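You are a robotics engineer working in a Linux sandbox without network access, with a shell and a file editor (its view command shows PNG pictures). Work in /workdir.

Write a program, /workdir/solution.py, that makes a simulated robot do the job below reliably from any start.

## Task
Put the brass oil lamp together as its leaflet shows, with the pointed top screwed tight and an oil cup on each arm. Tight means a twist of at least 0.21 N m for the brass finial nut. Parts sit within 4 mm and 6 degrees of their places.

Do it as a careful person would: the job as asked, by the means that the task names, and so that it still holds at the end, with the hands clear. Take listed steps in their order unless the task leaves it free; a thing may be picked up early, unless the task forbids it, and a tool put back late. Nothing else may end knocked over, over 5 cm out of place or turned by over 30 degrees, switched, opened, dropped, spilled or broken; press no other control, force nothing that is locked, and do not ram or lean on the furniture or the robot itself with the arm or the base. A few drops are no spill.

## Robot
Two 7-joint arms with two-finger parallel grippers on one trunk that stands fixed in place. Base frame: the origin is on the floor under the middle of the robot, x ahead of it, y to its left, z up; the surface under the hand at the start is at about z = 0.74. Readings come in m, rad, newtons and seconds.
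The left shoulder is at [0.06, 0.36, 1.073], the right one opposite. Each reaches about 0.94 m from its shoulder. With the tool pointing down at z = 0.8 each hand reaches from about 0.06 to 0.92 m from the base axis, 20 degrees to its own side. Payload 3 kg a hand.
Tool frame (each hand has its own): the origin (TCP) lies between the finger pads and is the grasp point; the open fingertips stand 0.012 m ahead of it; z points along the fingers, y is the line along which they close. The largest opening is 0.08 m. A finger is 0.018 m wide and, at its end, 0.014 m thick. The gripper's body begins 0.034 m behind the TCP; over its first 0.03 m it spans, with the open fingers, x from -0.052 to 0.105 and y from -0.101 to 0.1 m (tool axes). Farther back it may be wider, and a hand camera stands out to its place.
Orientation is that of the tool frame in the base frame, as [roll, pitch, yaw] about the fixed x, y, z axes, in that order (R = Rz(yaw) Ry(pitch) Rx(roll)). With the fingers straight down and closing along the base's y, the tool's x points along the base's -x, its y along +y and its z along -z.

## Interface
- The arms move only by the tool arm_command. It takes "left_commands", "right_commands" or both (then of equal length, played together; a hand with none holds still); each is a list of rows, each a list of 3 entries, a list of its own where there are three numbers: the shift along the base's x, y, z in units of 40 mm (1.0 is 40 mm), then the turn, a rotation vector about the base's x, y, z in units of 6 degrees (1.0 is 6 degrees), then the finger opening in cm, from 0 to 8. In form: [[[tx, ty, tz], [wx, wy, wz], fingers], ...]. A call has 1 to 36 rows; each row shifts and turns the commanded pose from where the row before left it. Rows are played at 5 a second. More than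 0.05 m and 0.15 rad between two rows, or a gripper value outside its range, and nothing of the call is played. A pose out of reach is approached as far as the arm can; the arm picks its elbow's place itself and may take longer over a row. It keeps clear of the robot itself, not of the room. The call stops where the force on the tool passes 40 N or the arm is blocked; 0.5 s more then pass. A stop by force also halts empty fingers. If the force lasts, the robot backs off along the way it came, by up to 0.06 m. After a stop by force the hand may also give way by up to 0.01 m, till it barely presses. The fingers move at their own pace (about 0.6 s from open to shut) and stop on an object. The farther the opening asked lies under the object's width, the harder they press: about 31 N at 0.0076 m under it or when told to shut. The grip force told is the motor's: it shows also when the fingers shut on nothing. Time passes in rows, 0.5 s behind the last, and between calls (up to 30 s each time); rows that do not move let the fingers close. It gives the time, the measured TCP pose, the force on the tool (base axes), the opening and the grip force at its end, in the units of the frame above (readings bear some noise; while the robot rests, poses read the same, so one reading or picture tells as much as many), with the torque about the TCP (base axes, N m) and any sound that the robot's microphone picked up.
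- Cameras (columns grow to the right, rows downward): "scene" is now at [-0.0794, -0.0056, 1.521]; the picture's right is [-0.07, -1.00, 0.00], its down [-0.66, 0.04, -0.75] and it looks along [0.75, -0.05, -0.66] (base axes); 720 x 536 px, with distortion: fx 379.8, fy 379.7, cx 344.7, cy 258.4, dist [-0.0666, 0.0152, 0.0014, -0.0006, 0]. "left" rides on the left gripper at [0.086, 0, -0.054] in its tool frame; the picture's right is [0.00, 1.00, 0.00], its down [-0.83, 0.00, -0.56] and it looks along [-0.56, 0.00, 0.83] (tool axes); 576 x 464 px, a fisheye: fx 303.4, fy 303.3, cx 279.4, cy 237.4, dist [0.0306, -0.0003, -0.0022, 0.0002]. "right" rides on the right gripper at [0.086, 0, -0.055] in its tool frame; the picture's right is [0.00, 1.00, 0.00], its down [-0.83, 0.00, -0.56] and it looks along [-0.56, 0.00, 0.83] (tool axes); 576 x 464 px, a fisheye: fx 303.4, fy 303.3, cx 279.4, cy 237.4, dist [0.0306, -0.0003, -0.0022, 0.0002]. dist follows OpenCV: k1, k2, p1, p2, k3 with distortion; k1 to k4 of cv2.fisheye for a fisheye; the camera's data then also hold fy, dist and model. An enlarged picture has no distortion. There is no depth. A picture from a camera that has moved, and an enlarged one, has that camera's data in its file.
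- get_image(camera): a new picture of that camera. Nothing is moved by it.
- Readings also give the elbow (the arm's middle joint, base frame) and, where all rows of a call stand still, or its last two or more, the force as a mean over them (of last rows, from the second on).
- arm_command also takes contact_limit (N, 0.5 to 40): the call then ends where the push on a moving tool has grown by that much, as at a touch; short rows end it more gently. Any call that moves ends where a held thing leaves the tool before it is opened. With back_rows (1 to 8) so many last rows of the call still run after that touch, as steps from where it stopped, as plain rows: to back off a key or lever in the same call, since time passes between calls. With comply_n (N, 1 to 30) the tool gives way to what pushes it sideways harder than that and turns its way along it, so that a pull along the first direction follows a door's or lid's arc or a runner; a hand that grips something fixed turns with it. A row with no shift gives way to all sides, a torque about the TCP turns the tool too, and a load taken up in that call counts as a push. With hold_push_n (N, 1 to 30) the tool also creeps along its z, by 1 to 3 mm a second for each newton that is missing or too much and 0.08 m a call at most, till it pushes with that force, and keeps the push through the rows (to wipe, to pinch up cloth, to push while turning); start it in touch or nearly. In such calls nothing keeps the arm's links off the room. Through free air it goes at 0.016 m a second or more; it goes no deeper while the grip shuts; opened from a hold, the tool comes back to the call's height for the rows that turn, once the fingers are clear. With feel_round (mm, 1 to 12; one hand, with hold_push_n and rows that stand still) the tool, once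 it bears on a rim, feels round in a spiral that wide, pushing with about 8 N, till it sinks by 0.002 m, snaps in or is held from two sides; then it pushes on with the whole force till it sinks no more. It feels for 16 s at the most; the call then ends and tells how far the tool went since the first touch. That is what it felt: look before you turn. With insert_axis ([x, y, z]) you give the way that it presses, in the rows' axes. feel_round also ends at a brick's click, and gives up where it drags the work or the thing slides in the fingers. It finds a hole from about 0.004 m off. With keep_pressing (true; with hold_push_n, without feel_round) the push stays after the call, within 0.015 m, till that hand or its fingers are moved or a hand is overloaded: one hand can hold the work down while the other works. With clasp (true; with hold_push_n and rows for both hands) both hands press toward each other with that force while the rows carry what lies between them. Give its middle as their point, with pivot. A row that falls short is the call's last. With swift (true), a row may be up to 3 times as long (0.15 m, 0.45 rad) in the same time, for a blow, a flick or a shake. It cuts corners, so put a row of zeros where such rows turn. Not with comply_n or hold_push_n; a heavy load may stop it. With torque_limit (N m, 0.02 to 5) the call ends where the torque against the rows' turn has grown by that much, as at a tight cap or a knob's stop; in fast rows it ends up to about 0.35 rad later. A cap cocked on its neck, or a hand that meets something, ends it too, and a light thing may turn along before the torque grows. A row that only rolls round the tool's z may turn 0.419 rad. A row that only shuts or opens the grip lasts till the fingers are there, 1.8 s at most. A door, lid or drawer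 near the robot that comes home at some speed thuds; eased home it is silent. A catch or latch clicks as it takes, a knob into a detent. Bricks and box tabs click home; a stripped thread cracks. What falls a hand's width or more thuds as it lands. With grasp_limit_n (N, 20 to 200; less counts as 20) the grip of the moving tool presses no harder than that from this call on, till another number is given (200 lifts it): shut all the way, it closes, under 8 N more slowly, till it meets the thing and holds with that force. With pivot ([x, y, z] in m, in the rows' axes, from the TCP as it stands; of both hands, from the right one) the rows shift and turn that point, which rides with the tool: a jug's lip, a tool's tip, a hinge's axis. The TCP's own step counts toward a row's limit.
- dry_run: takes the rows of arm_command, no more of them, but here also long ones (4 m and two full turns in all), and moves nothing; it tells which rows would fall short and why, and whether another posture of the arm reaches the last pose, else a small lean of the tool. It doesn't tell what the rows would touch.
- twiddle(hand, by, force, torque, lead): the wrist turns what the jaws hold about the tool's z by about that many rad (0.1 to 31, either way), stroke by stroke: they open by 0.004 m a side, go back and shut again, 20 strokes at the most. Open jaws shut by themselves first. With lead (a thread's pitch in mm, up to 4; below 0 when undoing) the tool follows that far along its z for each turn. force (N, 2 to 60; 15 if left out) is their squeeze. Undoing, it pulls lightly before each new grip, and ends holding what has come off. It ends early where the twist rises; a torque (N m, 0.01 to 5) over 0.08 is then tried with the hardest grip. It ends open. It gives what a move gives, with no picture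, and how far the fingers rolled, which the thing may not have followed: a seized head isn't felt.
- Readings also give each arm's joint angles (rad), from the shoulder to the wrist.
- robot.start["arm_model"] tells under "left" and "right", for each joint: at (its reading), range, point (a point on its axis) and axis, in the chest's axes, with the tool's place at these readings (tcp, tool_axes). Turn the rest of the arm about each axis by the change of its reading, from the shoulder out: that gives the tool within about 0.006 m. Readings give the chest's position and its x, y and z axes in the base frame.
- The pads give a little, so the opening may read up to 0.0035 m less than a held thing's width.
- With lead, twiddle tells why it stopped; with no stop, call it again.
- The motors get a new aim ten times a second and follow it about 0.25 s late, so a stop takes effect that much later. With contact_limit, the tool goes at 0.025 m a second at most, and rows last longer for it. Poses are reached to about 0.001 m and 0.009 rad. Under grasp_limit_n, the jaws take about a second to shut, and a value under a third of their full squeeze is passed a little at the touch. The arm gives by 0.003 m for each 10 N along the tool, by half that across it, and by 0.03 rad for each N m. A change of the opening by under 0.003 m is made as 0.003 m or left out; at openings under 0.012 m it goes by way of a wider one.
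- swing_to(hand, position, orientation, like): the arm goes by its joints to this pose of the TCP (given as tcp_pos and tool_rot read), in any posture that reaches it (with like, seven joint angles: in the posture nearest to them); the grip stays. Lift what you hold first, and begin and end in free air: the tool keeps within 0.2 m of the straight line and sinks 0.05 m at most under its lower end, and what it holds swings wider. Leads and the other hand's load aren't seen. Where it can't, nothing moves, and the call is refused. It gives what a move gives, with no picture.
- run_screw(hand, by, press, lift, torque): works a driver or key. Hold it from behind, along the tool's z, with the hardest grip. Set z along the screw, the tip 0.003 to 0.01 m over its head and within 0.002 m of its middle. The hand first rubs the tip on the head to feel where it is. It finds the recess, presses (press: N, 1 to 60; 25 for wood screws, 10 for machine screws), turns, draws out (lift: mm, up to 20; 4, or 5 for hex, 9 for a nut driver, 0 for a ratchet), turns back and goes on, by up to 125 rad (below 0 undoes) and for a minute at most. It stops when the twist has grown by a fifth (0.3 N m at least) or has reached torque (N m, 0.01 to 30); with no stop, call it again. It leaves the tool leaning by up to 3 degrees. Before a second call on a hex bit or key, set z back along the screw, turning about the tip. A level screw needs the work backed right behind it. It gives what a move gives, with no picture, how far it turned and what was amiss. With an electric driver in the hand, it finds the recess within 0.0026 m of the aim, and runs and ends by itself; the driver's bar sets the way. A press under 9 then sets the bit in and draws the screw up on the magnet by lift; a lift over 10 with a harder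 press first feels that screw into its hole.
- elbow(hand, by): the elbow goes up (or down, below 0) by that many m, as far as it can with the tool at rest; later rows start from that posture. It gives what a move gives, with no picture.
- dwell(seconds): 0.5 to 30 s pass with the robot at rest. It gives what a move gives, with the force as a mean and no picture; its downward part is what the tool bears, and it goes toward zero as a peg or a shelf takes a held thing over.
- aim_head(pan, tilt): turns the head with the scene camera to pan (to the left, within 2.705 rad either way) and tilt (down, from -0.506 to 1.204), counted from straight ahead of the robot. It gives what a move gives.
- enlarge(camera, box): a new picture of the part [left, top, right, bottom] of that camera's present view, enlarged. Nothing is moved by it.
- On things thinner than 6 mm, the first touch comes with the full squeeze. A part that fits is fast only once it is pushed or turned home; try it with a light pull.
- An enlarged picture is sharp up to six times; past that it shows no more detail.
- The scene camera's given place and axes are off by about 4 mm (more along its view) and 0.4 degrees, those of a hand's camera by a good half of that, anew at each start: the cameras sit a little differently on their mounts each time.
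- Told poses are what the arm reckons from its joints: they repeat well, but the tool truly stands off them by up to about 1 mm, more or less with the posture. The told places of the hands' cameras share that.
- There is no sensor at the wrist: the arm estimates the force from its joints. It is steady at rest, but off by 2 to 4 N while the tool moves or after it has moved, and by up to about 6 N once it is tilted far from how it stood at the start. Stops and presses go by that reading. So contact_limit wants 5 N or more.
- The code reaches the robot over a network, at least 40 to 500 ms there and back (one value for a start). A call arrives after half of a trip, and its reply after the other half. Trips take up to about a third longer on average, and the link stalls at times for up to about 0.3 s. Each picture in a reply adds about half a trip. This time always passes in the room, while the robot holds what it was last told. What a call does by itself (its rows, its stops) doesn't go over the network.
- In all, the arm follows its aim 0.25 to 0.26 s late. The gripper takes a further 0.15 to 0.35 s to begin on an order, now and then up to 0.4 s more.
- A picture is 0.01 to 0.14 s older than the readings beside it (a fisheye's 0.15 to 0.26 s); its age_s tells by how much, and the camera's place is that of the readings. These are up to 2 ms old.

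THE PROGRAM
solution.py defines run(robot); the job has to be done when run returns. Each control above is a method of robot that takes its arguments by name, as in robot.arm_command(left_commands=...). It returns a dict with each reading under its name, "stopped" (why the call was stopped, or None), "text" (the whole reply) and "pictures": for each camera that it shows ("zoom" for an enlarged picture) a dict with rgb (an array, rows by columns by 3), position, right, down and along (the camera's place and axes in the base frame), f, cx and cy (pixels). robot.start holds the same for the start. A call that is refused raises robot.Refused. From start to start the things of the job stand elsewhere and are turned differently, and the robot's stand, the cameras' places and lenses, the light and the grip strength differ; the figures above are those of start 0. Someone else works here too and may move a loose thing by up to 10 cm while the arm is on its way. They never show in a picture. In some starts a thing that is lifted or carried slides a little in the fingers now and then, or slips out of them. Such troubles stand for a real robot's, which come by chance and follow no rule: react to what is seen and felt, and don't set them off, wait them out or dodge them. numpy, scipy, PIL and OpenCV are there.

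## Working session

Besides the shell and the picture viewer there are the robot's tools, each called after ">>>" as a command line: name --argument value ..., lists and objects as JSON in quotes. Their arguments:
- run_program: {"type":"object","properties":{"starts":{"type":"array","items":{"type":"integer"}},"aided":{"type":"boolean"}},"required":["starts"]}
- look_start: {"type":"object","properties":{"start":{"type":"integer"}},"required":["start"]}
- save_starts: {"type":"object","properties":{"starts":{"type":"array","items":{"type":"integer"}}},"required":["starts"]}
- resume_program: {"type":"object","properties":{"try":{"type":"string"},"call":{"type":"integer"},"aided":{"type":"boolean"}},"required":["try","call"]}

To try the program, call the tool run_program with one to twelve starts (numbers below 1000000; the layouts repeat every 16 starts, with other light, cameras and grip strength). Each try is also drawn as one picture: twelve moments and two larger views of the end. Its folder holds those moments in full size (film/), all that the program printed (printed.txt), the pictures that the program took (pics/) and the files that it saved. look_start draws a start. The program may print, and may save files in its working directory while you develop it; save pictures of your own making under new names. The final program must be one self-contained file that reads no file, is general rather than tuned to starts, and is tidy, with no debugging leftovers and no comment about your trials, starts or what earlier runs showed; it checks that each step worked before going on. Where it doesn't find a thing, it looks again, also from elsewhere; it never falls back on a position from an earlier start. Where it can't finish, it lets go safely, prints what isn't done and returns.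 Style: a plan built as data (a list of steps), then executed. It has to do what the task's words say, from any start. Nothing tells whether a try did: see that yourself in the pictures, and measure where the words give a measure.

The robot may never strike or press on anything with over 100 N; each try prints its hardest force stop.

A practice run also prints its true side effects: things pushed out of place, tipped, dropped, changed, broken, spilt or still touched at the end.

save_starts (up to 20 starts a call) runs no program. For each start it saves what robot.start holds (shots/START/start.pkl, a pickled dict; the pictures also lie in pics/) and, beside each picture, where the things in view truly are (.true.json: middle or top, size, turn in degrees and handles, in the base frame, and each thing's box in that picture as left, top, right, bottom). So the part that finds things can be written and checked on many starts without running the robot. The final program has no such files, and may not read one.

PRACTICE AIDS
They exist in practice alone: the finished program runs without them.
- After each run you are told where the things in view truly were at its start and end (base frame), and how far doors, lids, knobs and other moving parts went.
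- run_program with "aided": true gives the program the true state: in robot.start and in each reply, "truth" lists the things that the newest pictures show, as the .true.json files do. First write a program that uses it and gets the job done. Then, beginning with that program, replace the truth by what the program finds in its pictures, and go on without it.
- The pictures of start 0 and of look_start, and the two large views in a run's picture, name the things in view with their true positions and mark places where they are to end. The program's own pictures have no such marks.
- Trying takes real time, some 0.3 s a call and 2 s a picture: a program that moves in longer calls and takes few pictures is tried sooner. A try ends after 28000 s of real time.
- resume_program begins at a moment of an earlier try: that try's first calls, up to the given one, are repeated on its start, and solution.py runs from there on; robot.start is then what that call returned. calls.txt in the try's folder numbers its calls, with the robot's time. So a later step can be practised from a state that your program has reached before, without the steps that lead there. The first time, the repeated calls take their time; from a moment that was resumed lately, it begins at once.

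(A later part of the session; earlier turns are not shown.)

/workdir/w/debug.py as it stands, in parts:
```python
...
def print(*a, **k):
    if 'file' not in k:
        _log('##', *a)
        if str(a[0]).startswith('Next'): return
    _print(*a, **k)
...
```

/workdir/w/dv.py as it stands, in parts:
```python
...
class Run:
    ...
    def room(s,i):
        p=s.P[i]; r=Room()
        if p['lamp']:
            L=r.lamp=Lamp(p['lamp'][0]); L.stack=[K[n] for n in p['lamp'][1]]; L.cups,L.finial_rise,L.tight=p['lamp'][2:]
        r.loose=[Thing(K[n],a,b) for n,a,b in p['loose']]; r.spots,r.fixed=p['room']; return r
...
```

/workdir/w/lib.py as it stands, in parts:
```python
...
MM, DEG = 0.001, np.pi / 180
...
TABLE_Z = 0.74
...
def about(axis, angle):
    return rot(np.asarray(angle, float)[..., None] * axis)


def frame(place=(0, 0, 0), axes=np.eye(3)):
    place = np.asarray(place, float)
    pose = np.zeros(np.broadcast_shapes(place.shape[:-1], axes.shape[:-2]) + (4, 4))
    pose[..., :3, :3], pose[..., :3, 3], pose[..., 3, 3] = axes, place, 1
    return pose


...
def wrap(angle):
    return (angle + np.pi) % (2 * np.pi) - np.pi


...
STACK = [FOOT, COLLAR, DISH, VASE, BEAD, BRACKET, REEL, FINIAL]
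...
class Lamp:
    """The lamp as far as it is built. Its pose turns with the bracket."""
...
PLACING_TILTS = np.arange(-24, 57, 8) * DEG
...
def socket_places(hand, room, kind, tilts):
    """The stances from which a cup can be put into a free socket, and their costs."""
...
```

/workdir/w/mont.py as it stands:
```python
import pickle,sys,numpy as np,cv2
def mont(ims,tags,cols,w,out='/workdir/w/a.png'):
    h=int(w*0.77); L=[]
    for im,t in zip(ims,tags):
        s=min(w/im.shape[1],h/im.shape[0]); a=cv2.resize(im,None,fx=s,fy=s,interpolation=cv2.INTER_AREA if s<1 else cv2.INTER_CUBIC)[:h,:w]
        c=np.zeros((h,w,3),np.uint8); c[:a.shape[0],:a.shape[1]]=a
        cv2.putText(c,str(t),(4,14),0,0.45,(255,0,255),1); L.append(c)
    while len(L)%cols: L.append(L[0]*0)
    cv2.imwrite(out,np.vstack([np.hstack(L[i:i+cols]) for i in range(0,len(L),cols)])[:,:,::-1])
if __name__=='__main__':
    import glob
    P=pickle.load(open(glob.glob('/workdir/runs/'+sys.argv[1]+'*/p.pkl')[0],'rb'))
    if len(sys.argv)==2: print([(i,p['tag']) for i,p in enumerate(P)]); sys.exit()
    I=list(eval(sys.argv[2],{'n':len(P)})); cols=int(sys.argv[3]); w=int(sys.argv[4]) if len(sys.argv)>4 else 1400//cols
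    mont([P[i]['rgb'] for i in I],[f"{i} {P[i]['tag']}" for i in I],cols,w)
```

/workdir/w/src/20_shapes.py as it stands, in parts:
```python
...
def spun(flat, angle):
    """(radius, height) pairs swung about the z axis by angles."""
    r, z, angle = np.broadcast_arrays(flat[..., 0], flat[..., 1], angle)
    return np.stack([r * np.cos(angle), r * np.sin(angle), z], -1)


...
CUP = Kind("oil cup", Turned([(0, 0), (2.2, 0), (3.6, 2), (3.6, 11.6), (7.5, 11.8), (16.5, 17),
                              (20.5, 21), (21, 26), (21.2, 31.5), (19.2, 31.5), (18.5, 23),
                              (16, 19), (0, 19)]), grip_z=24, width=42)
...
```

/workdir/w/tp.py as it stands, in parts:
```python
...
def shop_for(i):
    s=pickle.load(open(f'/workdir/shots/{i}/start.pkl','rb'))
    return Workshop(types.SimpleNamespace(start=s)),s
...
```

View /workdir/w/a.png

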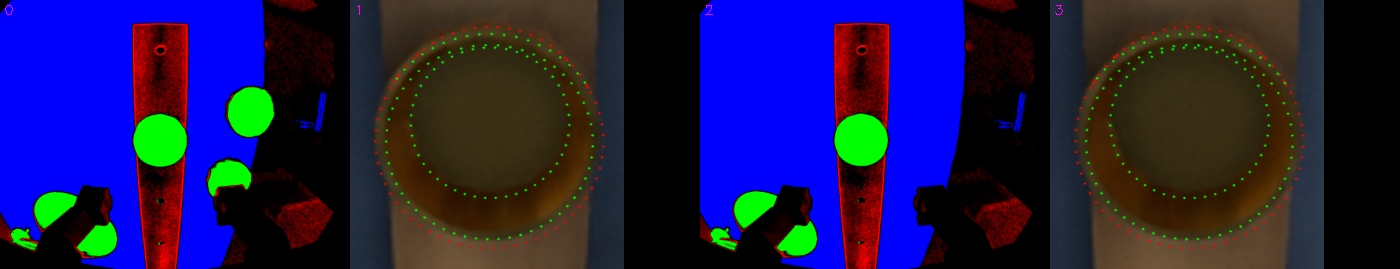

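```bash
cd /workdir && cat w/src/30_vision.py
```

```text
# ------------------------------------------------------------------ pictures

TABLE_COLOUR = np.array([0.55, 0.70, 1.0])


def sample(image, pixels):
    """An image's values on a two-dimensional array of pixels, zero outside it."""
    return cv2.remap(image, np.float32(pixels), None, cv2.INTER_LINEAR)


class View:
    """A picture with its camera. The camera's axes are right, down and along the view."""

    def __init__(self, rgb, camera, focal, centre, model=None, dist=None):
        self.rgb, self.camera = np.asarray(rgb, np.float32), camera
        self.focal, self.centre = np.array(focal, float), np.array(centre, float)
        self.model, self.dist = model, dist
        self.cover = Shape([])      # the hand that bears the camera

    @classmethod
    def of(cls, picture):
        axes = rot(rotvec(np.c_[picture["right"], picture["down"], picture["along"]]))
        return cls(picture["rgb"], frame(picture["position"], axes),
                   (picture["f"], picture.get("fy", picture["f"])), (picture["cx"], picture["cy"]),
                   picture.get("model"), picture.get("dist"))

    @property
    def eye(self):
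        return self.camera[:3, 3]

    @property
    def size(self):
        return np.array(self.rgb.shape[1::-1])

    def project(self, points):
        local = (points - self.eye) @ self.camera[:3, :3]
        flat, depth = local[..., :2], local[..., 2:]
        if self.model == "fisheye":
            angle = np.arctan2(length(flat)[..., None], depth)
            flat = unit(flat) * angle * np.polyval([*self.dist[3::-1], 1], angle ** 2)
        else:
            flat = flat / np.maximum(depth, 1e-3)
            if self.dist is not None:
                square = np.sum(flat ** 2, -1, keepdims=True)
                k1, k2, p1, p2 = self.dist[:4]
                skew = 2 * (flat @ [p2, p1])[..., None]
                flat = flat * (1 + k1 * square + k2 * square ** 2 + skew) + square * [p2, p1]
        return flat * self.focal + self.centre

    def ground(self, z):
        """For each pixel, about where its ray meets a level plane."""
        flat = (np.stack(np.meshgrid(*map(np.arange, self.size)), -1) - self.centre) / self.focal
        radius = length(flat)[..., None]
        if self.dist is not None:
            radius = radius / (1 + self.dist[0] * radius ** 2 + self.dist[1] * radius ** 4)
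        angle = radius if self.model == "fisheye" else np.arctan(radius)
        rays = np.dstack([unit(flat) * np.sin(angle), np.cos(angle)]) @ self.camera[:3, :3].T
        return self.eye + rays * (z - self.eye[2]) / np.minimum(rays[..., 2:], -1e-3)

    def shows(self, pixels):
        return np.all((pixels > 3) & (pixels < self.size - 4), -1)

    def pixel_size(self, point):
        """About how many metres a pixel spans at a point."""
        return length(point - self.eye) / self.focal[0]

    def table_top(self, masks):
        """The mask of the table with all that stands on it."""
        table = cv2.morphologyEx(np.uint8(masks["table"] > 0.5), cv2.MORPH_OPEN, np.ones((5, 5)))
        patches, _ = cv2.findContours(table, cv2.RETR_EXTERNAL, cv2.CHAIN_APPROX_SIMPLE)
        top = np.zeros_like(table)
        if patches:
            cv2.fillConvexPoly(top, cv2.convexHull(max(patches, key=cv2.contourArea)), 1)
        return top > 0

    def silhouette(self, shape, margin=5 * MM):
        """The mask of a placed shape."""
        mask = np.zeros(self.rgb.shape[:2], np.uint8)
        points = shape.surface
        for (column, row), pixel in zip(self.project(points), self.pixel_size(points)):
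            if abs(column) + abs(row) < 1e4:
                cv2.circle(mask, (round(column), round(row)), round(margin / pixel), 1, -1)
        return mask > 0

    def table_colour(self):
        """The table's colour in this picture, or None if too little of the table is seen."""
        spots = grid(np.arange(0.56, 0.9, 0.01), np.arange(-0.4, 0.3, 0.01), [TABLE_Z])
        colours = sample(self.rgb, self.project(spots[None]))[0]
        colours = colours[colours.min(1) > 12]
        if len(colours) < 300:
            return None
        blueness = colours[:, 2] / colours[:, 0]
        return np.median(colours[blueness >= np.median(blueness)], 0)

    def balance(self, table_colour):
        """Take out the colour cast and the exposure, judging by the table."""
        self.rgb = cv2.GaussianBlur(self.rgb * np.float32(TABLE_COLOUR / table_colour), (0, 0), 0.6)
        return self


def tints(rgb):
    """Yellowness and redness of balanced colours."""
    red, green, blue = np.moveaxis(rgb, -1, 0)
    return (green - blue) / (green + blue + 0.1), (red - green) / (red + green + 0.1)


def ramp(value, low, high):
    return np.clip((value - low) / (high - low), 0, 1)


def mount_error(view, tool, gap):
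    """How far a hand's camera sits off its told place, by the seams of the dark finger pads."""
    corner = np.array([10.2, 8.8, -5.6]) * MM + Y * gap / 2
    seam = corner + np.vstack([spread(Z * 14 * MM, MM), spread(X * -15 * MM, MM)])
    grey = cv2.GaussianBlur(view.rgb.sum(2), (0, 0), 1)

    def brightness(points, errors):
        both_fingers = np.vstack([points, points * [1, -1, 1]])
        pixels = view.project(carry(tool, both_fingers - errors[:, None]))
        return sample(grey, pixels)

    best = np.zeros(3)
    for step in (1.4 * MM, 0.3 * MM, 0.06 * MM):
        errors, across = best + grid(*[np.arange(-7, 8)] * 3) * step, Y * max(step, 0.4 * MM)
        contrast = brightness(seam + across, errors) - brightness(seam - across, errors)
        best = errors[np.sqrt(np.maximum(contrast, 0)).mean(1).argmax()]
    return best


# ------------------------------------------------------------------ fitting shapes to pictures

def visible_edges(view, shape, cover, spacing):
    """A shape's edge points in sight, their outward directions in the picture, and which of
    them lie on its outline."""
    rows = []
    for piece, at in shape.pieces:
        if piece.metal != "steel":
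            edges = piece.edges(carry(inverse(at), view.eye), spacing)
            rows.append(np.c_[carry(at, edges[:, :3]), edges[:, 3:6] @ at[:3, :3].T,
                              edges[:, 6:9] @ at[:3, :3].T, edges[:, 9]])
    rows = np.vstack(rows)
    rows = rows[view.shows(view.project(rows[:, :3]))]
    rows = rows[~(shape + cover + view.cover).blocks(rows[:, :3] + 0.3 * MM * rows[:, 6:9], view.eye)]
    points, tangents, normals = rows[:, :3], rows[:, 3:6], rows[:, 6:9]
    pixels = view.project(points)
    outward = unit(view.project(points + 0.1 * MM * tangents) - pixels)[:, ::-1] * [1, -1]
    outward[np.sum(outward * (view.project(points + 0.1 * MM * normals) - pixels), 1) < 0] *= -1
    behind = view.eye + 10 * (points + 1.5 * MM * normals - view.eye)
    return points, outward, (rows[:, 9] > 0) & ~(shape + cover).blocks(behind, view.eye)


def find_edges(view, pixels, outward, outline, reach):
    """For each pixel, how far outward the likeliest edge lies within reach, and how clear it is."""
    steps = np.arange(-np.ceil(reach) - 3, np.ceil(reach) + 3.1, 0.5)
    lines = pixels[:, None] + steps[:, None] * outward[:, None]
    along = (outward[:, ::-1] * [1, -1])[:, None]
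    colours = sum(sample(view.rgb, lines + k * along) for k in (-1.5, 0, 1.5)) / 3
    change = (colours[:, 7:-3] - colours[:, 3:-7]) / (colours.mean((1, 2), keepdims=True) + 0.1)
    warmth = sum(tints(colours))
    metal_ends = ramp(warmth[:, :-10] - warmth[:, 10:], 0.03, 0.2) * ramp(warmth[:, :-10], -0.05, 0.1)
    strength = np.hypot(change.mean(2), 2 * (change[..., 0] - change[..., 2]))
    strength *= np.where(outline[:, None], metal_ends, 1)
    steps, rows = steps[5:-5], np.arange(len(pixels))
    left, middle, right = strength[:, :-2], strength[:, 1:-1], strength[:, 2:]
    peaks = np.where((middle >= left) & (middle >= right), middle, 0)
    best = np.argmax(np.sqrt(peaks) * np.exp(-0.5 * (steps[1:-1] / reach) ** 2), 1)
    fraction = ((right - left) / np.maximum(2 * middle - left - right, 1e-6))[rows, best]
    return steps[1:-1][best] + 0.25 * np.clip(fraction, -1, 1), ramp(peaks[rows, best], 0.08, 0.3)


def fit(view, shape, pose, slack, cover=Shape([]), axes=None, reach=5 * MM, creases=0):
    """Move a shape until its edges meet those of the picture; returns its pose and its support.

    slack tells how far it may well be off: in mm along, then in degrees about the given axes.
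    """
    axes = frame(pose[:3, 3]) if axes is None else axes
    slack = np.array(slack, float) * np.repeat([MM, DEG], 3)
    pixel = view.pixel_size(pose[:3, 3])

    def motion(amounts):
        return axes @ frame(amounts[:3] * slack[:3], rot(amounts[3:] * slack[3:])) @ inverse(axes)

    amounts = np.zeros(6)
    for turn, share in enumerate((1, 1, 0.7, 0.5, 0.35, 0.25, 0.2, 0.2)):
        if turn % 3 == 0:
            points, outward, outline = visible_edges(view, shape.placed(motion(amounts) @ pose),
                                                     cover, min(5 * pixel, 3 * MM))
            points = carry(inverse(motion(amounts)), points)
            if outline.sum() < 10:
                return pose, 0.0
        pixels = view.project(carry(motion(amounts), points))
        span = max(2.5, share * reach / pixel)
        offsets, clarity = find_edges(view, pixels, outward, outline, span)
        slopes = np.stack([np.sum((view.project(carry(motion(amounts + nudge), points)) - pixels)
                                  * outward, 1) / 0.01 for nudge in 0.01 * np.eye(6)], 1)
        trust = np.where(outline, 1, max(creases, 0.35 * (1 - share)))
        step = np.zeros(6)
        for scale in (span, span / 2, span / 3):
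            weights = 0.25 * trust * clarity / (1 + ((offsets - slopes @ step) / scale) ** 2) ** 2
            step = np.linalg.solve(slopes.T * weights @ slopes + np.eye(6),
                                   slopes.T * weights @ offsets - amounts)
        amounts += step
    agreement = clarity * np.exp(-0.5 * (offsets / max(1.0, 0.6 * MM / pixel)) ** 2)
    return motion(amounts) @ pose, np.average(agreement, weights=trust)


def rod_bearing(view, tip, cover):
    """The level direction across the line of sight and the rod's coordinate along it, if seen."""
    across = unit(np.cross(Z, tip - view.eye))
    axis = tip - spread(Z * 0.09, 2 * MM, 2)
    axis = axis[view.shows(view.project(axis)) & ~(cover + view.cover).blocks(axis, view.eye)]
    if len(axis) < 8:
        return None
    offsets = np.arange(-110, 111) * 0.1 * MM
    colours = sample(view.rgb, view.project(axis[:, None] + offsets[:, None] * across))
    change = length(colours[:, 8:] - colours[:, :-8]) / (colours.mean((1, 2))[:, None] + 0.1)
    edge, width = np.sqrt(change).mean(0), round(2 * ROD.radius / (0.1 * MM))
    best = np.argmax(edge[width:] * edge[:-width])
    if np.sqrt(edge[best] * edge[best + width]) < 1.3 * np.median(edge):
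        return None
    return across[:2], across @ tip + offsets[best + 4 + width // 2]


# ------------------------------------------------------------------ finding things on the table

def materials(view):
    """For each pixel, how much it looks like brass, copper, any metal or wood, and the table."""
    yellowness, redness = tints(view.rgb)
    warm = ramp(yellowness + redness, -0.05, 0.08) * ramp(view.rgb.sum(2), 0.2, 0.4)
    return {"brass": warm * ramp(yellowness - redness, 0.03, 0.09),
            "copper": warm * ramp(redness - yellowness, -0.02, 0.03),
            "warm": ramp(yellowness + redness, 0.08, 0.2),
            "table": ramp(yellowness + redness, -0.16, -0.22) * ramp(view.rgb.sum(2), 0.5, 0.9)}


def within_work_area(points):
    return (points[..., 0] > 0.25) & (length(points[..., :2]) < 1.16) & (np.abs(points[..., 1]) < 0.7)


def slide_into_place(view, mask, shape, pose, radius):
    """The pose and quality of the best match to a mask of a shape slid about on the table."""
    points, outward, outline = visible_edges(view, shape.placed(pose), Shape([]), 4 * MM)
    if outline.sum() < 10:
        return pose, 0.0
    steps = np.arange(-radius, radius, 3 * MM)
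    shifts = grid(steps, steps, [0])
    pixels = view.project(points[outline] + shifts[:, None])
    margin = outward[outline] * max(1.5, 2.5 * MM / view.pixel_size(pose[:3, 3]))
    quality = np.mean(sample(mask, pixels - margin) * (1 - sample(mask, pixels + margin)), 1)
    return shifted(pose, shifts[quality.argmax()]), quality.max()


def likeness(view, masks, kind, pose, cover):
    """How well a part's metal and shading (bright on top, dark in the bore) show in the picture."""
    skin = kind.body.skin
    points, normals = carry(pose, skin[:, :3]), skin[:, 3:] @ pose[:3, :3].T
    facing = np.maximum(np.sum(normals * unit(view.eye - points), 1), 0)
    seen = (facing > 0) & view.shows(view.project(points))
    seen[seen] = ~(kind.placed(pose) + cover + view.cover).blocks((points + 0.3 * MM * normals)[seen],
                                                                  view.eye)
    if facing[seen].sum() < 0.25 * facing.sum():
        return 0.0
    in_bore = (length(skin[:, :2]) < 5 * MM) & (np.sum(skin[:, :2] * skin[:, 3:5], 1) < 0)
    shade = np.where(in_bore, 0, 0.55 + 0.45 * normals[:, 2] ** 3)[seen]
    pixels = view.project(points[seen])[None]
    scatter = np.cov(shade, sample(view.rgb, pixels)[0, :, :2].mean(1), aweights=facing[seen])
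    correlation = scatter[0, 1] / np.sqrt(scatter[0, 0] * scatter[1, 1] + 1e-9)
    filled = np.average(sample(masks[kind.metal], pixels)[0], weights=facing[seen])
    return np.sqrt(filled * ramp(correlation, -0.3, 0.75))


def fit_resting(view, guess, cover):
    """The pose and support of a guessed part, fitted to the picture as it rests on the table."""
    turns = guess.kind.symmetry > 0 or abs(guess.pose[2, 2]) < 0.99
    slack = (6, 6, 1.5 if guess.kind is CUP else 0.2, 0, 0, 12 * turns)
    return fit(view, guess.kind, guess.pose, slack, cover, frame(guess.middle), 3 * MM)


def settle(view, masks, guess, cover):
    """A guessed part fitted to the picture, and rated by its outline and its looks."""
    pose, support = fit_resting(view, guess, cover)
    return Thing(guess.kind, pose, support * likeness(view, masks, guess.kind, pose, cover))


def identify(view, masks, spot, kinds, cover):
    """The part that best explains the metal seen about a spot on the table, if any."""
    def merit(thing):
        return thing.support * (1 if thing.upright or thing.kind is FINIAL else 0.85)

    things = []
    for first, last in ((0, 1), (1, None)):
        guesses = []
        for kind, rest in ((kind, rest) for kind in kinds for rest in kind.rests[first:last]):
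            yaws = (range(0, 72, 9) if kind.symmetry else
                    range(0, 360, 24) if abs(rest[2, 2]) < 0.99 else [0])
            matches = [slide_into_place(view, masks[kind.metal], kind, pose, 0.016 + kind.radius / 4)
                       for pose in frame(spot, about(Z, np.array(yaws) * DEG)) @ rest]
            guesses += sorted((Thing(kind, *match) for match in matches), key=merit)[-2:]
        things += [settle(view, masks, guess, cover) for guess in sorted(guesses, key=merit)[-6:]
                   if guess.support > 0.4]
        if any(thing.support > 0.68 for thing in things):
            break
    return max((thing for thing in things if merit(thing) > 0.42), key=merit, default=None)


def find_again(view, masks, thing):
    """A known part fitted to the picture near where it was, by its outline alone; or None."""
    guess, quality = slide_into_place(view, masks[thing.kind.metal], thing.kind, thing.pose, 0.024)
    pose, support = fit_resting(view, Thing(thing.kind, guess), Shape([]))
    return Thing(thing.kind, pose, quality * support) if quality > 0.55 and support > 0.5 else None


def detect(view, known, area=within_work_area):
    """The parts that lie on the table within an area, the known things aside."""
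    masks, ground = materials(view), view.ground(TABLE_Z + 15 * MM)
    metal = np.uint8((masks["brass"] + masks["copper"] > 0.6) & view.table_top(masks))
    metal = cv2.morphologyEx(metal, cv2.MORPH_CLOSE, np.ones((3, 3)))
    girth = cv2.distanceTransform(metal, cv2.DIST_L2, 5) * view.pixel_size(ground) * area(ground)
    for thing in known:
        girth[view.silhouette(thing.shape)] = 0
    found = []
    while girth.max() > 5.5 * MM:
        seed = np.unravel_index(girth.argmax(), girth.shape)
        spot, size = ground[seed], girth[seed]
        apart = length(ground - spot) - size
        girth[apart < 10 * MM] = 0
        if masks["table"][apart < 40 * MM].mean() < 0.15:
            continue
        metal = max(("brass", "copper"), key=lambda name: masks[name][apart < 0].sum())
        kinds = [kind for kind in KINDS if kind.metal == metal and kind.radius + 8 * MM > size]
        cover = combined(thing for thing in known + found if length(thing.middle - spot) < 0.3)
        thing = identify(view, masks, [*spot[:2], TABLE_Z], kinds, cover)
        if thing:
            inside = view.silhouette(thing.shape)
            around = view.silhouette(thing.shape, 12 * MM) & ~inside
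            girth[inside] = 0
            whole = view.shows(view.project(thing.shape.surface)).mean() > 0.85
            if whole and (masks["table"] + masks["warm"])[around].mean() > 0.5:
                found.append(thing)
    return found


def furniture(view, things):
    """The spots where nothing fixed stands on the table, and points on what does stand there."""
    masks = materials(view)
    top = view.table_top(masks)
    other = (masks["table"] < 0.5) & ~view.silhouette(combined(things), 8 * MM)
    spots = grid(np.arange(0.25, 1.2, 0.0125), np.arange(-0.7, 0.7, 0.0125), [TABLE_Z])
    spots = spots[within_work_area(spots)]

    def covers(mask, points):
        solid = cv2.morphologyEx(np.float32(mask), cv2.MORPH_OPEN, np.ones((5, 5)))
        return sample(solid, view.project(points)) > 0.5

    # What is wooden lies flat; what is pale is taken to be as tall as the picture allows.
    taken = covers(other & top, spots[None])[0]
    columns = spots + np.arange(0, 0.3, 0.02)[:, None, None] * Z
    tall = np.logical_and.accumulate(covers(masks["table"] < 0.5, columns))
    tall &= covers(other & top & (masks["warm"] < 0.5), spots[None])
    inner = cKDTree(spots[~tall[0]]).query(spots)[0] > 0.02
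    return (spots[covers(top, spots[None])[0] & ~taken],
            np.vstack([spots[taken & ~inner] + 14 * MM * Z, columns[tall & ~inner]]))
```

```bash
cd /workdir && sed -i "s#runs/'+sys.argv\[1\]+'\*#runs/'+sys.argv[1]+'#" w/mont.py; grep -n glob w/mont.py | cut -c1-160; for f in runs/01[357]_*/log.txt; do echo "== $f"; awk '/## Next/{n=$0; sub(/.*Next: /,"",n)} /better_stand \[/{b=$0; sub(/.*better_stand/,"",b)} /MOVE_LAMP/{f=1;k=0; printf "%s ->%s", n,b} f&&/sight/{k++; s=$0; sub(/.*sight/,"",s); sub(/yaw.*/,"",s); printf "%s", s; if(k==2){f=0; print ""}} f&&/heard/{printf " THUD"}' $f | sed 's/  */ /g'; done
```

```text
11:    import glob
12:    P=pickle.load(open(glob.glob('/workdir/runs/'+sys.argv[1]+'/p.pkl')[0],'rb'))
== runs/013_start0/log.txt
== runs/015_start1/log.txt
== runs/015_start12/log.txt
== runs/015_start2/log.txt
== runs/015_start7/log.txt
== runs/015_start9/log.txt
== runs/017_start1/log.txt
put the bell collar on the rod. -> [ 0.746 -0.064 0.74 ] True [ 0.765 -0.046 0.74 ] True [ 0.747 -0.065 0.74 ] 
put oil cup 5 on its arm. -> [0.713 0.037 0.74 ] True [ 0.747 -0.066 0.74 ] THUD True [ 0.762 -0.074 0.74 ] 
== runs/017_start102/log.txt
put the bell collar on the rod. -> [ 0.729 -0.066 0.74 ] True [ 0.749 -0.069 0.74 ] True [ 0.729 -0.066 0.74 ] 
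== runs/017_start104/log.txt
put the bell collar on the rod. -> [ 0.715 -0.038 0.74 ] True [ 0.78 -0.029 0.74 ] True [ 0.713 -0.038 0.74 ] 
== runs/017_start105/log.txt
put oil cup 5 on its arm. -> [ 0.747 -0.088 0.74 ] True [0.749 0.015 0.74 ] THUD True [0.739 0.015 0.74 ] 
put oil cup 5 on its arm. -> [ 0.747 -0.088 0.74 ] True [0.739 0.015 0.74 ] THUD True [0.725 0.018 0.74 ] 
put oil cup 3 on its arm. -> [ 0.725 -0.138 0.74 ] True [0.724 0.019 0.74 ] THUD False [ 0.725 -0.138 0.74 ] 
put oil cup 3 on its arm. -> [ 0.725 -0.138 0.74 ] True [0.726 0.024 0.74 ] False [ 0.725 -0.138 0.74 ] 
put oil cup 3 on its arm. -> [ 0.725 -0.075 0.74 ] True [0.721 0.022 0.74 ] True [0.721 0.013 0.74 ] 
put oil cup 3 on its arm. -> [ 0.738 -0.075 0.74 ] True [0.721 0.014 0.74 ] True [0.714 0.009 0.74 ] 
put oil cup 3 on its arm. -> [ 0.738 -0.088 0.74 ] True [0.715 0.01 0.74 ] True [0.709 0.016 0.74 ] 
put oil cup 3 on its arm. -> [ 0.738 -0.088 0.74 ] True [0.709 0.015 0.74 ] True [0.7 0.02 0.74] 
put oil cup 2 on its arm. -> [0.725 0.087 0.74 ] True [0.7 0.022 0.74 ] True [0.698 0.023 0.74 ] 
put oil cup 2 on its arm. -> [0.725 0.1 0.74 ] True [0.698 0.023 0.74 ] True [0.703 0.015 0.74 ] 
put oil cup 2 on its arm. -> [0.738 0.087 0.74 ] True [0.702 0.015 0.74 ] True [0.695 0.02 0.74 ] 
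put oil cup 2 on its arm. -> [0.738 0.1 0.74 ] True [0.695 0.02 0.74 ] True [0.702 0.034 0.74 ] 
put oil cup 2 on its arm. -> [0.725 0.125 0.74 ] True [0.702 0.034 0.74 ] True [0.705 0.031 0.74 ] 
put oil cup 2 on its arm. -> [0.725 0.112 0.74 ] True [0.704 0.03 0.74 ] True [0.715 0.023 0.74 ] 
put oil cup 2 on its arm. -> [0.738 0.075 0.74 ] True [0.715 0.024 0.74 ] True [0.712 0.026 0.74 ] 
put oil cup 2 on its arm. -> [0.725 0.075 0.74 ] True [0.712 0.026 0.74 ] True [0.715 0.029 0.74 ] 
put oil cup 2 on its arm. -> [0.738 0.075 0.74 ] True [0.714 0.03 0.74 ] True [0.714 0.034 0.74 ] 
put oil cup 2 on its arm. -> [0.738 0.075 0.74 ] True [0.714 0.034 0.74 ] True [0.713 0.039 0.74 ] 
put oil cup 2 on its arm. -> [0.738 0.075 0.74 ] True [0.712 0.038 0.74 ] True [0.71 0.048 0.74 ] 
put oil cup 2 on its arm. -> [0.725 0.087 0.74 ] True [0.709 0.048 0.74 ] True [0.711 0.052 0.74 ] 
put oil cup 2 on its arm. -> [0.725 0.1 0.74 ] True [0.711 0.051 0.74 ] True [0.714 0.054 0.74 ] 
put oil cup 2 on its arm. -> [0.725 0.1 0.74 ] True [0.714 0.054 0.74 ] True [0.727 0.058 0.74 ] 
put oil cup 2 on its arm. -> [0.725 0.037 0.74 ] True [0.726 0.058 0.74 ] True [0.725 0.047 0.74 ] 
== runs/017_start107/log.txt
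put the bell collar on the rod. -> [0.739 0.034 0.74 ] True [0.753 0.064 0.74 ] True [0.739 0.035 0.74 ] 
put the drip dish on the rod. -> [0.739 0.034 0.74 ] True [0.815 0.012 0.74 ] True [0.738 0.035 0.74 ] 
== runs/017_start110/log.txt
== runs/017_start12/log.txt
put oil cup 5 on its arm. -> [ 0.738 -0.075 0.74 ] True [ 0.732 -0.006 0.74 ] True [ 0.729 -0.002 0.74 ] 
put oil cup 5 on its arm. -> [ 0.738 -0.075 0.74 ] True [ 0.729 -0.002 0.74 ] True [ 0.742 -0.004 0.74 ] 
put oil cup 5 on its arm. -> [ 0.738 -0.075 0.74 ] True [ 0.742 -0.003 0.74 ] THUD True [ 0.748 -0.002 0.74 ] 
== runs/017_start98/log.txt
put the bell collar on the rod. -> [ 0.727 -0.102 0.74 ] True [ 0.791 -0.156 0.74 ] True [ 0.727 -0.102 0.74 ] 
```

```bash
cd /workdir && for r in 105 104; do echo "=== $r"; grep -E "##|PICK|found|SET_DOWN|DRAW|heard|better" runs/017_start$r/log.txt | sed 's/  */ /g' | awk -v p="$([ $r = 105 ] && echo 'Next: put oil cup 1' || echo 'Next: put the reel')" '$0~p{f=1} f' | cut -c1-210 | head -26; done
```

```text
=== 105
 642.2 c220 p46 ## Next: put oil cup 1 on its arm.
 642.2 c220 p46 PICK oil cup right (0.7761 -0.1154 0.7629 y45 t24.0) cost 1.1
 656.4 c223 p47 found oil cup [ 0.697 -0.119] 0.72; oil cup [ 0.776 -0.117] 0.62
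 682.6 c236 p50 ## Next: put oil cup 2 on its arm.
 682.6 c236 p50 PICK oil cup left (0.5750 0.0971 0.7630 y330 t24.0) cost 0.1
 697.1 c239 p51 found oil cup [0.574 0.097] 0.63
 724.8 c252 p54 ## Next: put oil cup 3 on its arm.
 724.8 c252 p54 PICK oil cup right (0.6966 -0.1192 0.7624 y15 t24.0) cost 1.6
 738.4 c255 p55 found oil cup [ 0.697 -0.119] 0.64
 765.8 c268 p58 ## Next: put oil cup 4 on its arm.
 765.8 c268 p58 PICK oil cup left (0.5570 -0.1916 0.7638 y255 t16.0) cost 1.5
 780.0 c271 p59 found oil cup [ 0.56 -0.191] 0.71; oil cup [ 0.553 -0.273] 0.52
 810.4 c284 p62 ## Next: put oil cup 5 on its arm.
 810.4 c284 p62 better_stand [ 0.747 -0.088 0.74 ]
 841.5 c294 p63 TXT heard: thud
 841.5 c295 p64 better_stand [ 0.747 -0.088 0.74 ]
 879.6 c304 p65 TXT heard: thud
 879.6 c305 p66 PICK oil cup left (0.5525 -0.2730 0.7626 y345 t16.0) cost 0.9
 908.5 c308 p67 found oil cup [ 0.552 -0.275] 0.75
 934.0 c321 p70 ## Next: stand back and check the lamp.
 940.1 c326 p73 found oil cup(z-1.0 az0) [0.606 0.106] 0.79
 940.1 c327 p74 found oil cup(z0.7 az-146) [ 0.845 -0.006] 0.62; oil cup(z-1.0 az0) [0.606 0.107] 0.93
 940.1 c327 p74 ## Next: put oil cup 3 on its arm.
 940.1 c327 p74 better_stand [ 0.725 -0.138 0.74 ]
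 975.8 c336 p75 TXT heard: thud
 995.1 c342 p79 found oil cup(z-1.0 az0) [0.606 0.106] 0.80; oil cup(z-1.0 az0) [0.802 0.149] 0.81
=== 104
 301.7 c117 p29 ## Next: put the reel stem on the rod.
 301.7 c117 p29 better_stand None
 301.7 c117 p29 PICK reel stem right (0.5377 -0.0025 0.7670 y45 t16.0) cost 0.0
 311.0 c119 p30 found oil cup [0.632 0.046] 0.62; reel stem [ 0.539 -0.003] 0.80
 325.0 c125 p31 ## Setback: the reel stem slipped out of the fingers.
 332.9 c131 p34 found oil cup [0.631 0.047] 0.72; finial(z-0.3 az-42) [0.762 0.109] 0.78; reel stem(z0.0 az116) [0.526 0.03 ] 0.62
 332.9 c132 p35 found oil cup [ 0.581 -0.503] 0.77; oil cup [ 0.557 -0.427] 0.77; oil cup [ 0.688 -0.482] 0.76; oil cup [0.631 0.047] 0.73; oil cup [ 0.781 -0.383] 0.75; reel stem(z0.0 az116) [0.526 0.03 ] 0.62
 332.9 c132 p35 ## Next: put the reel stem on the rod.
 332.9 c132 p35 better_stand None
 332.9 c132 p35 PICK reel stem right (0.5262 0.0301 0.7550 y116 t-48.0) cost 0.4
 348.9 c134 p36 found oil cup [0.633 0.046] 0.71; reel stem(z0.0 az-62) [0.529 0.03 ] 0.61
 360.6 c139 p37 SET_DOWN 
 380.2 c145 p38 found reel stem(z0.0 az-60) [ 0.753 -0.239] 0.66
 380.2 c145 p38 PICK reel stem right (0.7525 -0.2389 0.7550 y120 t33.0) cost 2.6
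 388.8 c147 p39 found reel stem(z0.0 az120) [ 0.753 -0.241] 0.63
 399.5 c152 p40 SET_DOWN 
 409.8 c157 p41 found reel stem(z0.0 az150) [ 0.753 -0.238] 0.65
 409.8 c157 p41 PICK reel stem right (0.7532 -0.2385 0.7550 y150 t-42.0) cost 4.1
 416.0 c159 p42 found reel stem(z0.0 az-29) [ 0.752 -0.237] 0.66; oil cup [ 0.78 -0.382] 0.70
 427.3 c164 p43 SET_DOWN 
 435.6 c165 p43 ## Setback: the reel stem slipped out of the fingers.
 443.4 c171 p46 found oil cup [0.631 0.047] 0.70; finial(z-0.3 az-42) [0.762 0.109] 0.78
 443.4 c172 p47 found oil cup [0.63 0.047] 0.72; reel stem [ 0.768 -0.273] 0.84; finial(z-0.3 az-43) [0.763 0.11 ] 0.78
 443.4 c172 p47 ## Next: put the reel stem on the rod.
 443.4 c172 p47 better_stand None
 443.4 c172 p47 better_stand None
```

```bash
cd /workdir && grep -E "Next|sight|lined" runs/017_start107/log.txt | sed 's/  */ /g' | cut -c1-90 | sed -n 2,12p; for f in runs/017_*/log.txt; do awk '/Next: screw/{f=1} f&&/sight/{s=$0; sub(/.*True/,"",s); sub(/sup.*/,"",s); printf "%s |", s; k++; if(k==2){print ""; exit}}' $f; done | sed 's/  */ /g'; cat > /tmp/t2.py <<'E'
import sys; sys.path.insert(0,'/workdir/w')
from tp import *
shop,s=shop_for(1); room=shop.room; h=shop.hands[1]
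room.fixed=np.array([[1.5,0,.74]])
for nb in (0,1):
  print('neighbours',nb)
  for d in (.70,.72,.74,.76,.78,.80,.82):
    row=[]
    for a in range(-90,91,15):
        b=25*DEG; p=np.r_[h.shoulder[:2],TABLE_Z]+d*spun(X,b)
        L=room.lamp=Lamp(frame(p,about(Z,b+a*DEG))); L.stack=list(STACK); L.finial_rise=0; L.cups={1,2,3,4} if nb else set()
        st,c=socket_places(h,room,CUP,PLACING_TILTS); c=c[0]; st=st[0]
        i=np.unravel_index(c.argmin(),c.shape)
        row.append('%4.1f/%3d,%3d'%(c.min(),wrap(st[i][3]-b)/DEG,st[i][4]/DEG) if np.isfinite(c.min()) else '     --     ')
    print(d,' '.join(row),flush=True)
E
python3 /tmp/t2.py; sed -n '/^def hand_shape/,/^$/p' w/src/20_shapes.py; grep -n "= Kind\|^ROD\|^ARM" -A3 w/src/20_shapes.py | cut -c1-150
```

```text
 8.4 c6 p2 ## Next: put the bell collar on the rod.
 25.7 c8 p3 sight True [0.753 0.064 0.74 ] yaw 0.0 sup 0.82 ERR [-0.7 -0.2 -0. ] tt 0
 41.1 c16 p4 sight True [0.739 0.035 0.74 ] yaw 0.0 sup 0.83 ERR [-0.3 0.2 0. ] tt 0
 69.0 c26 p7 sight True [0.816 0.012 0.74 ] yaw 0.0 sup 0.78 ERR [ 1.4 -0.1 0. ] tt 0
 69.0 c26 p7 lined up False [0.816 0.012 0.74 ] ERR [ 1.4 -0.1 0. ] tt 0
 74.6 c29 p8 sight True [0.815 0.012 0.74 ] yaw 0.0 sup 0.79 ERR [ 0.3 -0.4 0. ] tt 0
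 80.2 c33 p9 lined up True [0.815 0.012 0.74 ] ERR [ 0.2 -0.3 0. ] tt 0
 103.7 c39 p10 ## Next: put the drip dish on the rod.
 106.6 c41 p11 sight True [0.815 0.012 0.74 ] yaw 0.0 sup 0.75 ERR [ 0.4 -0.4 0. ] tt 0
 125.3 c49 p12 sight True [0.738 0.035 0.74 ] yaw 0.0 sup 0.76 ERR [ 0.1 -0.1 0. ] tt 0
 150.9 c59 p15 sight True [0.739 0.036 0.74 ] yaw 0.0 sup 0.73 ERR [0.6 1.2 0. ] tt 0
 [ 0.748 -0.066 0.74 ] yaw -10.0 | [ 0.748 -0.066 0.74 ] yaw -10.2 |
 [ 0.729 -0.067 0.74 ] yaw 66.5 | [ 0.729 -0.067 0.74 ] yaw 65.8 |
 [0.748 0.016 0.74 ] yaw 62.1 | [0.749 0.016 0.74 ] yaw 61.0 |
 [0.738 0.035 0.74 ] yaw -5.6 | [ 0.784 -0.108 0.74 ] yaw 53.3 | [ 0.784 -0.108 0.74 ] yaw 52.8 |
 [ 0.733 -0.007 0.74 ] yaw 65.0 | [ 0.734 -0.007 0.74 ] yaw 64.8 |
 [ 0.727 -0.092 0.74 ] yaw 66.3 | [ 0.727 -0.093 0.74 ] yaw 64.9 |
neighbours 0
0.7  1.2/ 80, 24  1.4/ 94, 24  1.7/ 94, 24  2.2/-85,-16  2.7/-70, -8  3.3/-55, -8  3.4/ 35,  0  2.7/ 49, -8  1.8/ 65, -8  1.6/ 80,-16  1.5/ 94,-24  1.6/ 35, -8  1.1/ 49,-16
0.72  1.2/ 80, 24  1.4/ 94, 24  1.9/ 80, 24  2.9/-85,-16  3.8/  4,  0  4.3/ 20,  0  4.5/ 35,  0  4.2/ -9,  0  3.7/  4,  0  2.0/ 94,-16  1.5/ 94,-24  1.7/109,-24  1.6/ 49,-16
0.74  1.1/ 80, 24  1.4/ 80, 24  2.0/ 80, 24  3.8/ 80, 24  5.9/ 65, 56  7.9/ 80, 56      --           --       7.0/ 94,-24  3.4/ 94,-16  2.1/ 94,-24  1.7/109,-24  1.9/ 49, -8
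0.76  1.1/ 80, 24  1.6/ 65, 24  2.9/ 65, 24  5.9/ 49, 56  5.8/ 65, 56      --           --           --           --       5.6/109,-24  2.6/109,-24  1.7/109,-24  1.9/125,-24
0.78  1.2/ 65, 24  1.8/ 65, 24  3.9/ 65, 32  5.8/ 49, 56  6.7/ 65, 56      --           --           --           --       8.6/-70, 40  4.5/109,-24  2.4/109,-24  1.9/125,-24
0.8  1.4/ 49, 24  2.6/ 65, 40  5.5/ 65, 48  5.7/ 49, 56  8.9/ 65, 56      --           --           --           --           --       6.2/-55, 32  3.1/125,-24  1.9/125,-24
0.82  1.6/ 49, 32  3.6/ 49, 32  5.6/ 35, 56  6.2/ 49, 56      --           --           --           --           --           --       7.3/-55, 48  4.3/-55, 40  2.5/-39, 24
neighbours 1
0.7  2.7/ 94, 16  3.0/109, 16  3.5/109, 16  3.4/ -9,  0  3.4/  4,  0  3.4/ 20,  0  3.4/ 35,  0  3.4/ 49,  0  3.5/ 65,  0  3.5/ 80, -8  3.5/ 35,  0  3.4/ 35, -8  3.0/ 65,-24
0.72  2.7/ 94, 16  3.0/ 94, 16  3.6/-24,  0  3.5/ -9,  0  3.8/  4,  0  4.3/ 20,  0  4.5/ 35,  0  4.4/ 49,  0  4.0/ 65,  0  3.6/ 20,  0  3.5/ 35,  0  3.6/ 49,  0  3.4/ 49, -8
0.74  2.7/ 94, 16  3.4/ 94, 16  4.0/-24,  0  4.9/ -9,  0  9.1/  4,  0      --           --           --       9.2/ 65,  0  5.0/ 20,  0  3.9/ 35,  0  3.6/ 49,  0  3.6/ 49, -8
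0.76  2.8/ 80, 16  3.8/ 65,  8  5.9/ 80, 16      --           --           --           --           --           --           --       5.4/109,-16  3.9/109,-16  3.7/-85, 16
0.78  3.3/ 65, 16  4.4/ 65, 24      --           --           --           --           --           --           --           --       7.9/109,-16  4.6/109,-24  4.1/125,-16
0.8  3.7/ 65, 24  5.6/ 65, 32      --           --           --           --           --           --           --           --           --       6.7/-55, 16  4.2/125,-24
0.82  4.3/ 49, 24  7.6/ 65, 48      --           --           --           --           --           --           --           --           --           --       5.0/125,-24
def hand_shape(gap):
    """The gripper and its camera in the tool frame, with the fingers a gap apart."""
    def box(centre, half, turn=(0, 0, 0)):
        return Box(*half), frame(np.array(centre) * MM, rot(np.array(turn) * DEG))

187:ARM_LENGTH = 62 * MM
188-SPOKES = frame(axes=about(Z, np.arange(5) * 72 * DEG))
189-THREAD_PITCH_MM = 1.25
190:ROD = Turned([(0, 42), (4, 42), (4, 237), (3, 238), (0, 238)], "steel")
191:FOOT = Kind("foot", Turned([(0, 0), (66, 0), (66, 4), (60, 6), (58, 11), (50, 16.5), (36, 22),
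192-                            (27, 28), (22, 36), (26, 38), (26, 42), (0, 42)]),
193-            grip_z=215, width=8, extra=[(ROD, frame())])
194:COLLAR = Kind("bell collar", bored([(23, 0), (23, 4), (14.8, 11.2), (13.8, 14), (12, 26)]),
195-              grip_z=27, width=27, bearing_z=15)
196:DISH = Kind("drip dish", bored([(14, 0), (35, 1), (52.3, 4.5), (58, 12), (56.6, 12), (49, 7.5),
197-                                (35, 4), (12.6, 3), (12.6, 26)]), grip_z=19, width=26)
198:VASE = Kind("vase stem", bored([(16, 0), (16, 3), (11, 6.7), (14.5, 10.5), (17.3, 14.8), (18.5, 20),
199-                                (17.6, 24.5), (14.5, 30.5), (11.7, 36), (10.3, 42), (10, 46),
200-                                (14, 48), (14, 50)]), grip_z=46, width=28, bearing_z=48)
201:BEAD = Kind("ball bead", bored([(11, 0), (16.3, 6.5), (17, 9), (17, 17), (16.3, 19.5), (11, 26)],
202-                               "copper", True), grip_z=15, width=34, bearing_z=13.5,
203-            reversible=True)
204:BRACKET = Kind("bracket", bored([(13, 0), (15.5, 4), (15.5, 8), (12.5, 13), (12, 24)]),
205-               grip_z=22, width=25, extra=bracket_arms(), symmetry=5)
206:REEL = Kind("reel stem", bored([(15, 0), (15, 3), (9.5, 8), (9.5, 24), (15, 29), (15, 32)],
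207-                               "copper", True), grip_z=27, width=30, reversible=True)
208:FINIAL = Kind("finial", Turned([(0, 14), (4.2, 14), (4.2, 1.7), (6, 0), (11.5, 0), (14.5, 3.5),
209-                                (15, 17), (13, 17.5), (7, 21), (10, 25.5), (11.2, 31), (9.5, 35),
210-                                (5.5, 41), (3.7, 45), (0.4, 52), (0, 52)]), grip_z=18, width=30)
211:CUP = Kind("oil cup", Turned([(0, 0), (2.2, 0), (3.6, 2), (3.6, 11.6), (7.5, 11.8), (16.5, 17),
212-                              (20.5, 21), (21, 26), (21.2, 31.5), (19.2, 31.5), (18.5, 23),
213-                              (16, 19), (0, 19)]), grip_z=24, width=42)
214-KINDS = [FOOT, COLLAR, DISH, VASE, BEAD, BRACKET, REEL, FINIAL, CUP]
```

```bash
cd /workdir && for f in runs/01[357]_*/log.txt; do echo -n "$(basename $(dirname $f)): "; awk '/## Next/{n=$0; sub(/.*Next: (put|screw) (the )?/,"",n); n=substr(n,1,10); np=0} /lined up False/{printf "[lamp moved at %s] ", n} /PICK/{if(last=="PICK"){printf "[replan %s %s %s -> %s %s] ", n, a, b, $(NF-6), $(NF-5)}; last="PICK"; a=$(NF-6); b=$(NF-5)} /shut|Setback/{last=""} END{print ""}' $f; done; cd w && (time python3 tp.py 0 1 2 3 4 5 6 7 > /tmp/a.txt &  python3 tp.py 8 9 10 11 12 13 14 15 > /tmp/b.txt; wait; cat /tmp/a.txt /tmp/b.txt) 2>&1 | grep -v "^$\|user\|sys"
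```

```text
013_start0: 
015_start1: 
015_start12: [replan ball bead  (0.8688 0.2748 -> (0.8002 0.3277] [replan oil cup 2  (0.6145 -0.2400 -> (0.5525 -0.1998] [replan oil cup 2  (0.6145 -0.2400 -> (0.5414 -0.2644] [replan oil cup 2  (0.6145 -0.2400 -> (0.5351 -0.2669] [replan oil cup 3  (0.6166 -0.2404 -> (0.6144 -0.2400] [replan oil cup 3  (0.6144 -0.2400 -> (0.6144 -0.2400] [replan oil cup 3  (0.6144 -0.2400 -> (0.6145 -0.2399] [replan oil cup 3  (0.6145 -0.2399 -> (0.6145 -0.2399] [replan oil cup 3  (0.6145 -0.2399 -> (0.6145 -0.2400] [replan oil cup 3  (0.6145 -0.2400 -> (0.6144 -0.2400] [replan oil cup 3  (0.6144 -0.2400 -> (0.6145 -0.2400] [replan oil cup 3  (0.6144 -0.2400 -> (0.6144 -0.2400] [replan oil cup 3  (0.6144 -0.2400 -> (0.6144 -0.2400] [replan oil cup 3  (0.6144 -0.2400 -> (0.6145 -0.2399] [replan oil cup 3  (0.6145 -0.2399 -> (0.6144 -0.2400] [replan oil cup 3  (0.6144 -0.2400 -> (0.6144 -0.2400] [replan oil cup 3  (0.6144 -0.2400 -> (0.6144 -0.2400] [replan oil cup 3  (0.6144 -0.2400 -> (0.6144 -0.2399] [replan oil cup 3  (0.6145 -0.2400 -> (0.6145 -0.2400] [replan oil cup 3  (0.6145 -0.2400 -> (0.6145 -0.2400] [replan oil cup 3  (0.6145 -0.2400 -> (0.6144 -0.2400] [replan oil cup 3  (0.6144 -0.2400 -> (0.6145 -0.2399] [replan oil cup 3  (0.6145 -0.2399 -> (0.6144 -0.2400] [replan oil cup 3  (0.6144 -0.2400 -> (0.6144 -0.2399] [replan oil cup 3  (0.6144 -0.2399 -> (0.6144 -0.2400] 
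015_start2: 
015_start7: [replan oil cup 3  (0.6250 -0.2054 -> (0.6437 -0.4067] 
015_start9: 
017_start1: 
017_start102: [replan finial on  (0.8420 0.2338 -> (0.8475 0.2370] 
017_start104: 
017_start105: 
017_start107: [lamp moved at bell colla] 
017_start110: 
017_start12: [replan oil cup 3  (0.6129 -0.2398 -> (0.5517 -0.1998] [replan oil cup 5  (0.7440 0.1734 -> (0.7469 0.1728] 
017_start98: 
real	2m35.891s
L0 n12 [ 0.76 -0.04] MOVE[ 0.73 -0.06] coll:r32/3 dish:l32/1 stem:r32/2 bead:l32/1 brac:r16/0 stem:r16/0 RE-fini:l33/9 cup:r24/0 cup:l24/1 cup:r24/1 cup:r0/4 cup:r0/5
L1 n12 [ 0.76 -0.04] MOVE[ 0.74 -0.06] coll:r32/3 dish:l32/2 stem:l32/1 bead:l32/2 brac:r16/0 MOVE[ 0.7  -0.06] RE-stem:l-40/6 RE-fini:l33/9 cup:r32/1 cup:r-16/1 cup:r-24/2 cup:r0/3 cup:l16/3
L2 n12 [ 0.79 -0.16] MOVE[ 0.74 -0.1 ] coll:l24/2 dish:l32/1 stem:l32/1 bead:r32/4 brac:r32/2 stem:r16/0 RE-fini:l33/6 cup:r24/2 cup:r-16/2 cup:r24/2 cup:r0/4 cup:r0/5
L3 n12 [ 0.79 -0.06] MOVE[ 0.74 -0.09] coll:r32/2 dish:l32/2 stem:l32/1 bead:l32/1 brac:r16/0 stem:r16/0 RE-fini:r-48/6 cup:l24/0 cup:r24/0 cup:r24/4 cup:r0/4 cup:r0/5
L4 n12 [ 0.8  -0.07] MOVE[ 0.74 -0.09] coll:l32/1 dish:l32/1 stem:l32/1 bead:l32/1 brac:r16/0 stem:l16/0 RE-fini:l-48/7 cup:r32/0 cup:r-16/1 cup:r24/4 cup:r0/4 cup:r0/5
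L5 n12 [ 0.75 -0.06] MOVE[ 0.74 -0.09] coll:l32/1 dish:l32/1 stem:l32/1 bead:l32/2 brac:r16/0 stem:r24/1 RE-fini:l-48/6 cup:l32/0 cup:r24/1 cup:r24/1 cup:r0/4 cup:l24/5
L6 n12 [ 0.75 -0.07] MOVE[ 0.73 -0.08] coll:l32/2 dish:l32/1 stem:l32/1 bead:l24/3 brac:r16/0 stem:l16/0 PINCH-finial cup:r32/0 cup:l24/1 cup:r24/1 cup:r0/3 cup:r0/4
L7 n12 [0.75 0.05] MOVE[0.68 0.06] coll:l32/4 dish:l32/4 stem:r32/1 bead:r32/4 brac:r16/0 stem:l16/0 MOVE[0.63 0.1 ] PINCH-finial cup:r32/0 cup:r24/2 cup:l16/5 cup:r0/4 cup:l16/3
L8 n12 [ 0.78 -0.03] MOVE[ 0.73 -0.06] coll:l32/1 dish:l32/4 stem:l32/1 bead:l32/1 brac:r16/0 stem:r16/0 RE-fini:l15/14 cup:r24/0 cup:l24/1 cup:r-24/2 cup:r0/4 cup:r0/5
L9 n12 [0.75 0.01] MOVE[ 0.73 -0.01] coll:l32/3 dish:l32/1 stem:r32/2 RE-bead:l-40/7 brac:r16/0 stem:l16/0 RE-fini:l-48/7 cup:r24/3 cup:l24/1 cup:r24/3 cup:l16/5 MOVE[ 0.74 -0.09] cup:r0/5
L10 n12 [ 0.76 -0.09] MOVE[ 0.74 -0.1 ] coll:l32/2 dish:l32/1 stem:l32/1 bead:l32/1 brac:r16/0 stem:l16/0 RE-fini:l-48/6 cup:r24/1 cup:r-24/1 cup:r24/2 cup:r0/4 cup:r0/5
L11 n12 [0.75 0.06] MOVE[0.74 0.04] coll:l24/4 dish:l32/4 stem:l32/2 bead:l32/3 brac:r16/0 stem:l16/0 RE-fini:l-48/6 cup:l24/1 cup:r32/0 cup:r24/4 cup:l16/3 MOVE[0.61 0.11] cup:r0/4
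L12 n12 [ 0.74 -0.  ] MOVE[ 0.7 -0. ] coll:r32/3 dish:l32/3 stem:l32/2 bead:l32/2 brac:r16/0 stem:l16/0 RE-fini:l-48/6 RE-cup:r-48/4 cup:l32/1 cup:r24/5 cup:r-24/4 cup:r0/5
L13 n12 [ 0.78 -0.08] MOVE[ 0.74 -0.09] coll:r32/3 dish:l32/1 stem:r32/1 bead:r32/1 brac:r16/0 stem:l16/0 RE-fini:l33/6 cup:r24/1 cup:r-16/1 cup:r24/1 cup:r0/6 cup:l24/4
L14 n12 [ 0.78 -0.11] coll:l32/1 dish:l32/1 stem:l36/1 bead:l32/1 brac:r16/0 stem:r16/1 RE-fini:l33/7 cup:r32/0 cup:l24/2 cup:r24/1 MOVE[ 0.74 -0.1 ] cup:r0/4 cup:r0/5
L15 n12 [ 0.74 -0.07] coll:l32/2 dish:l32/2 stem:l32/1 bead:l32/1 brac:r16/0 stem:l16/0 RE-fini:l33/7 cup:r24/1 cup:r16/2 cup:r-8/3 cup:l24/4 cup:r0/5
```

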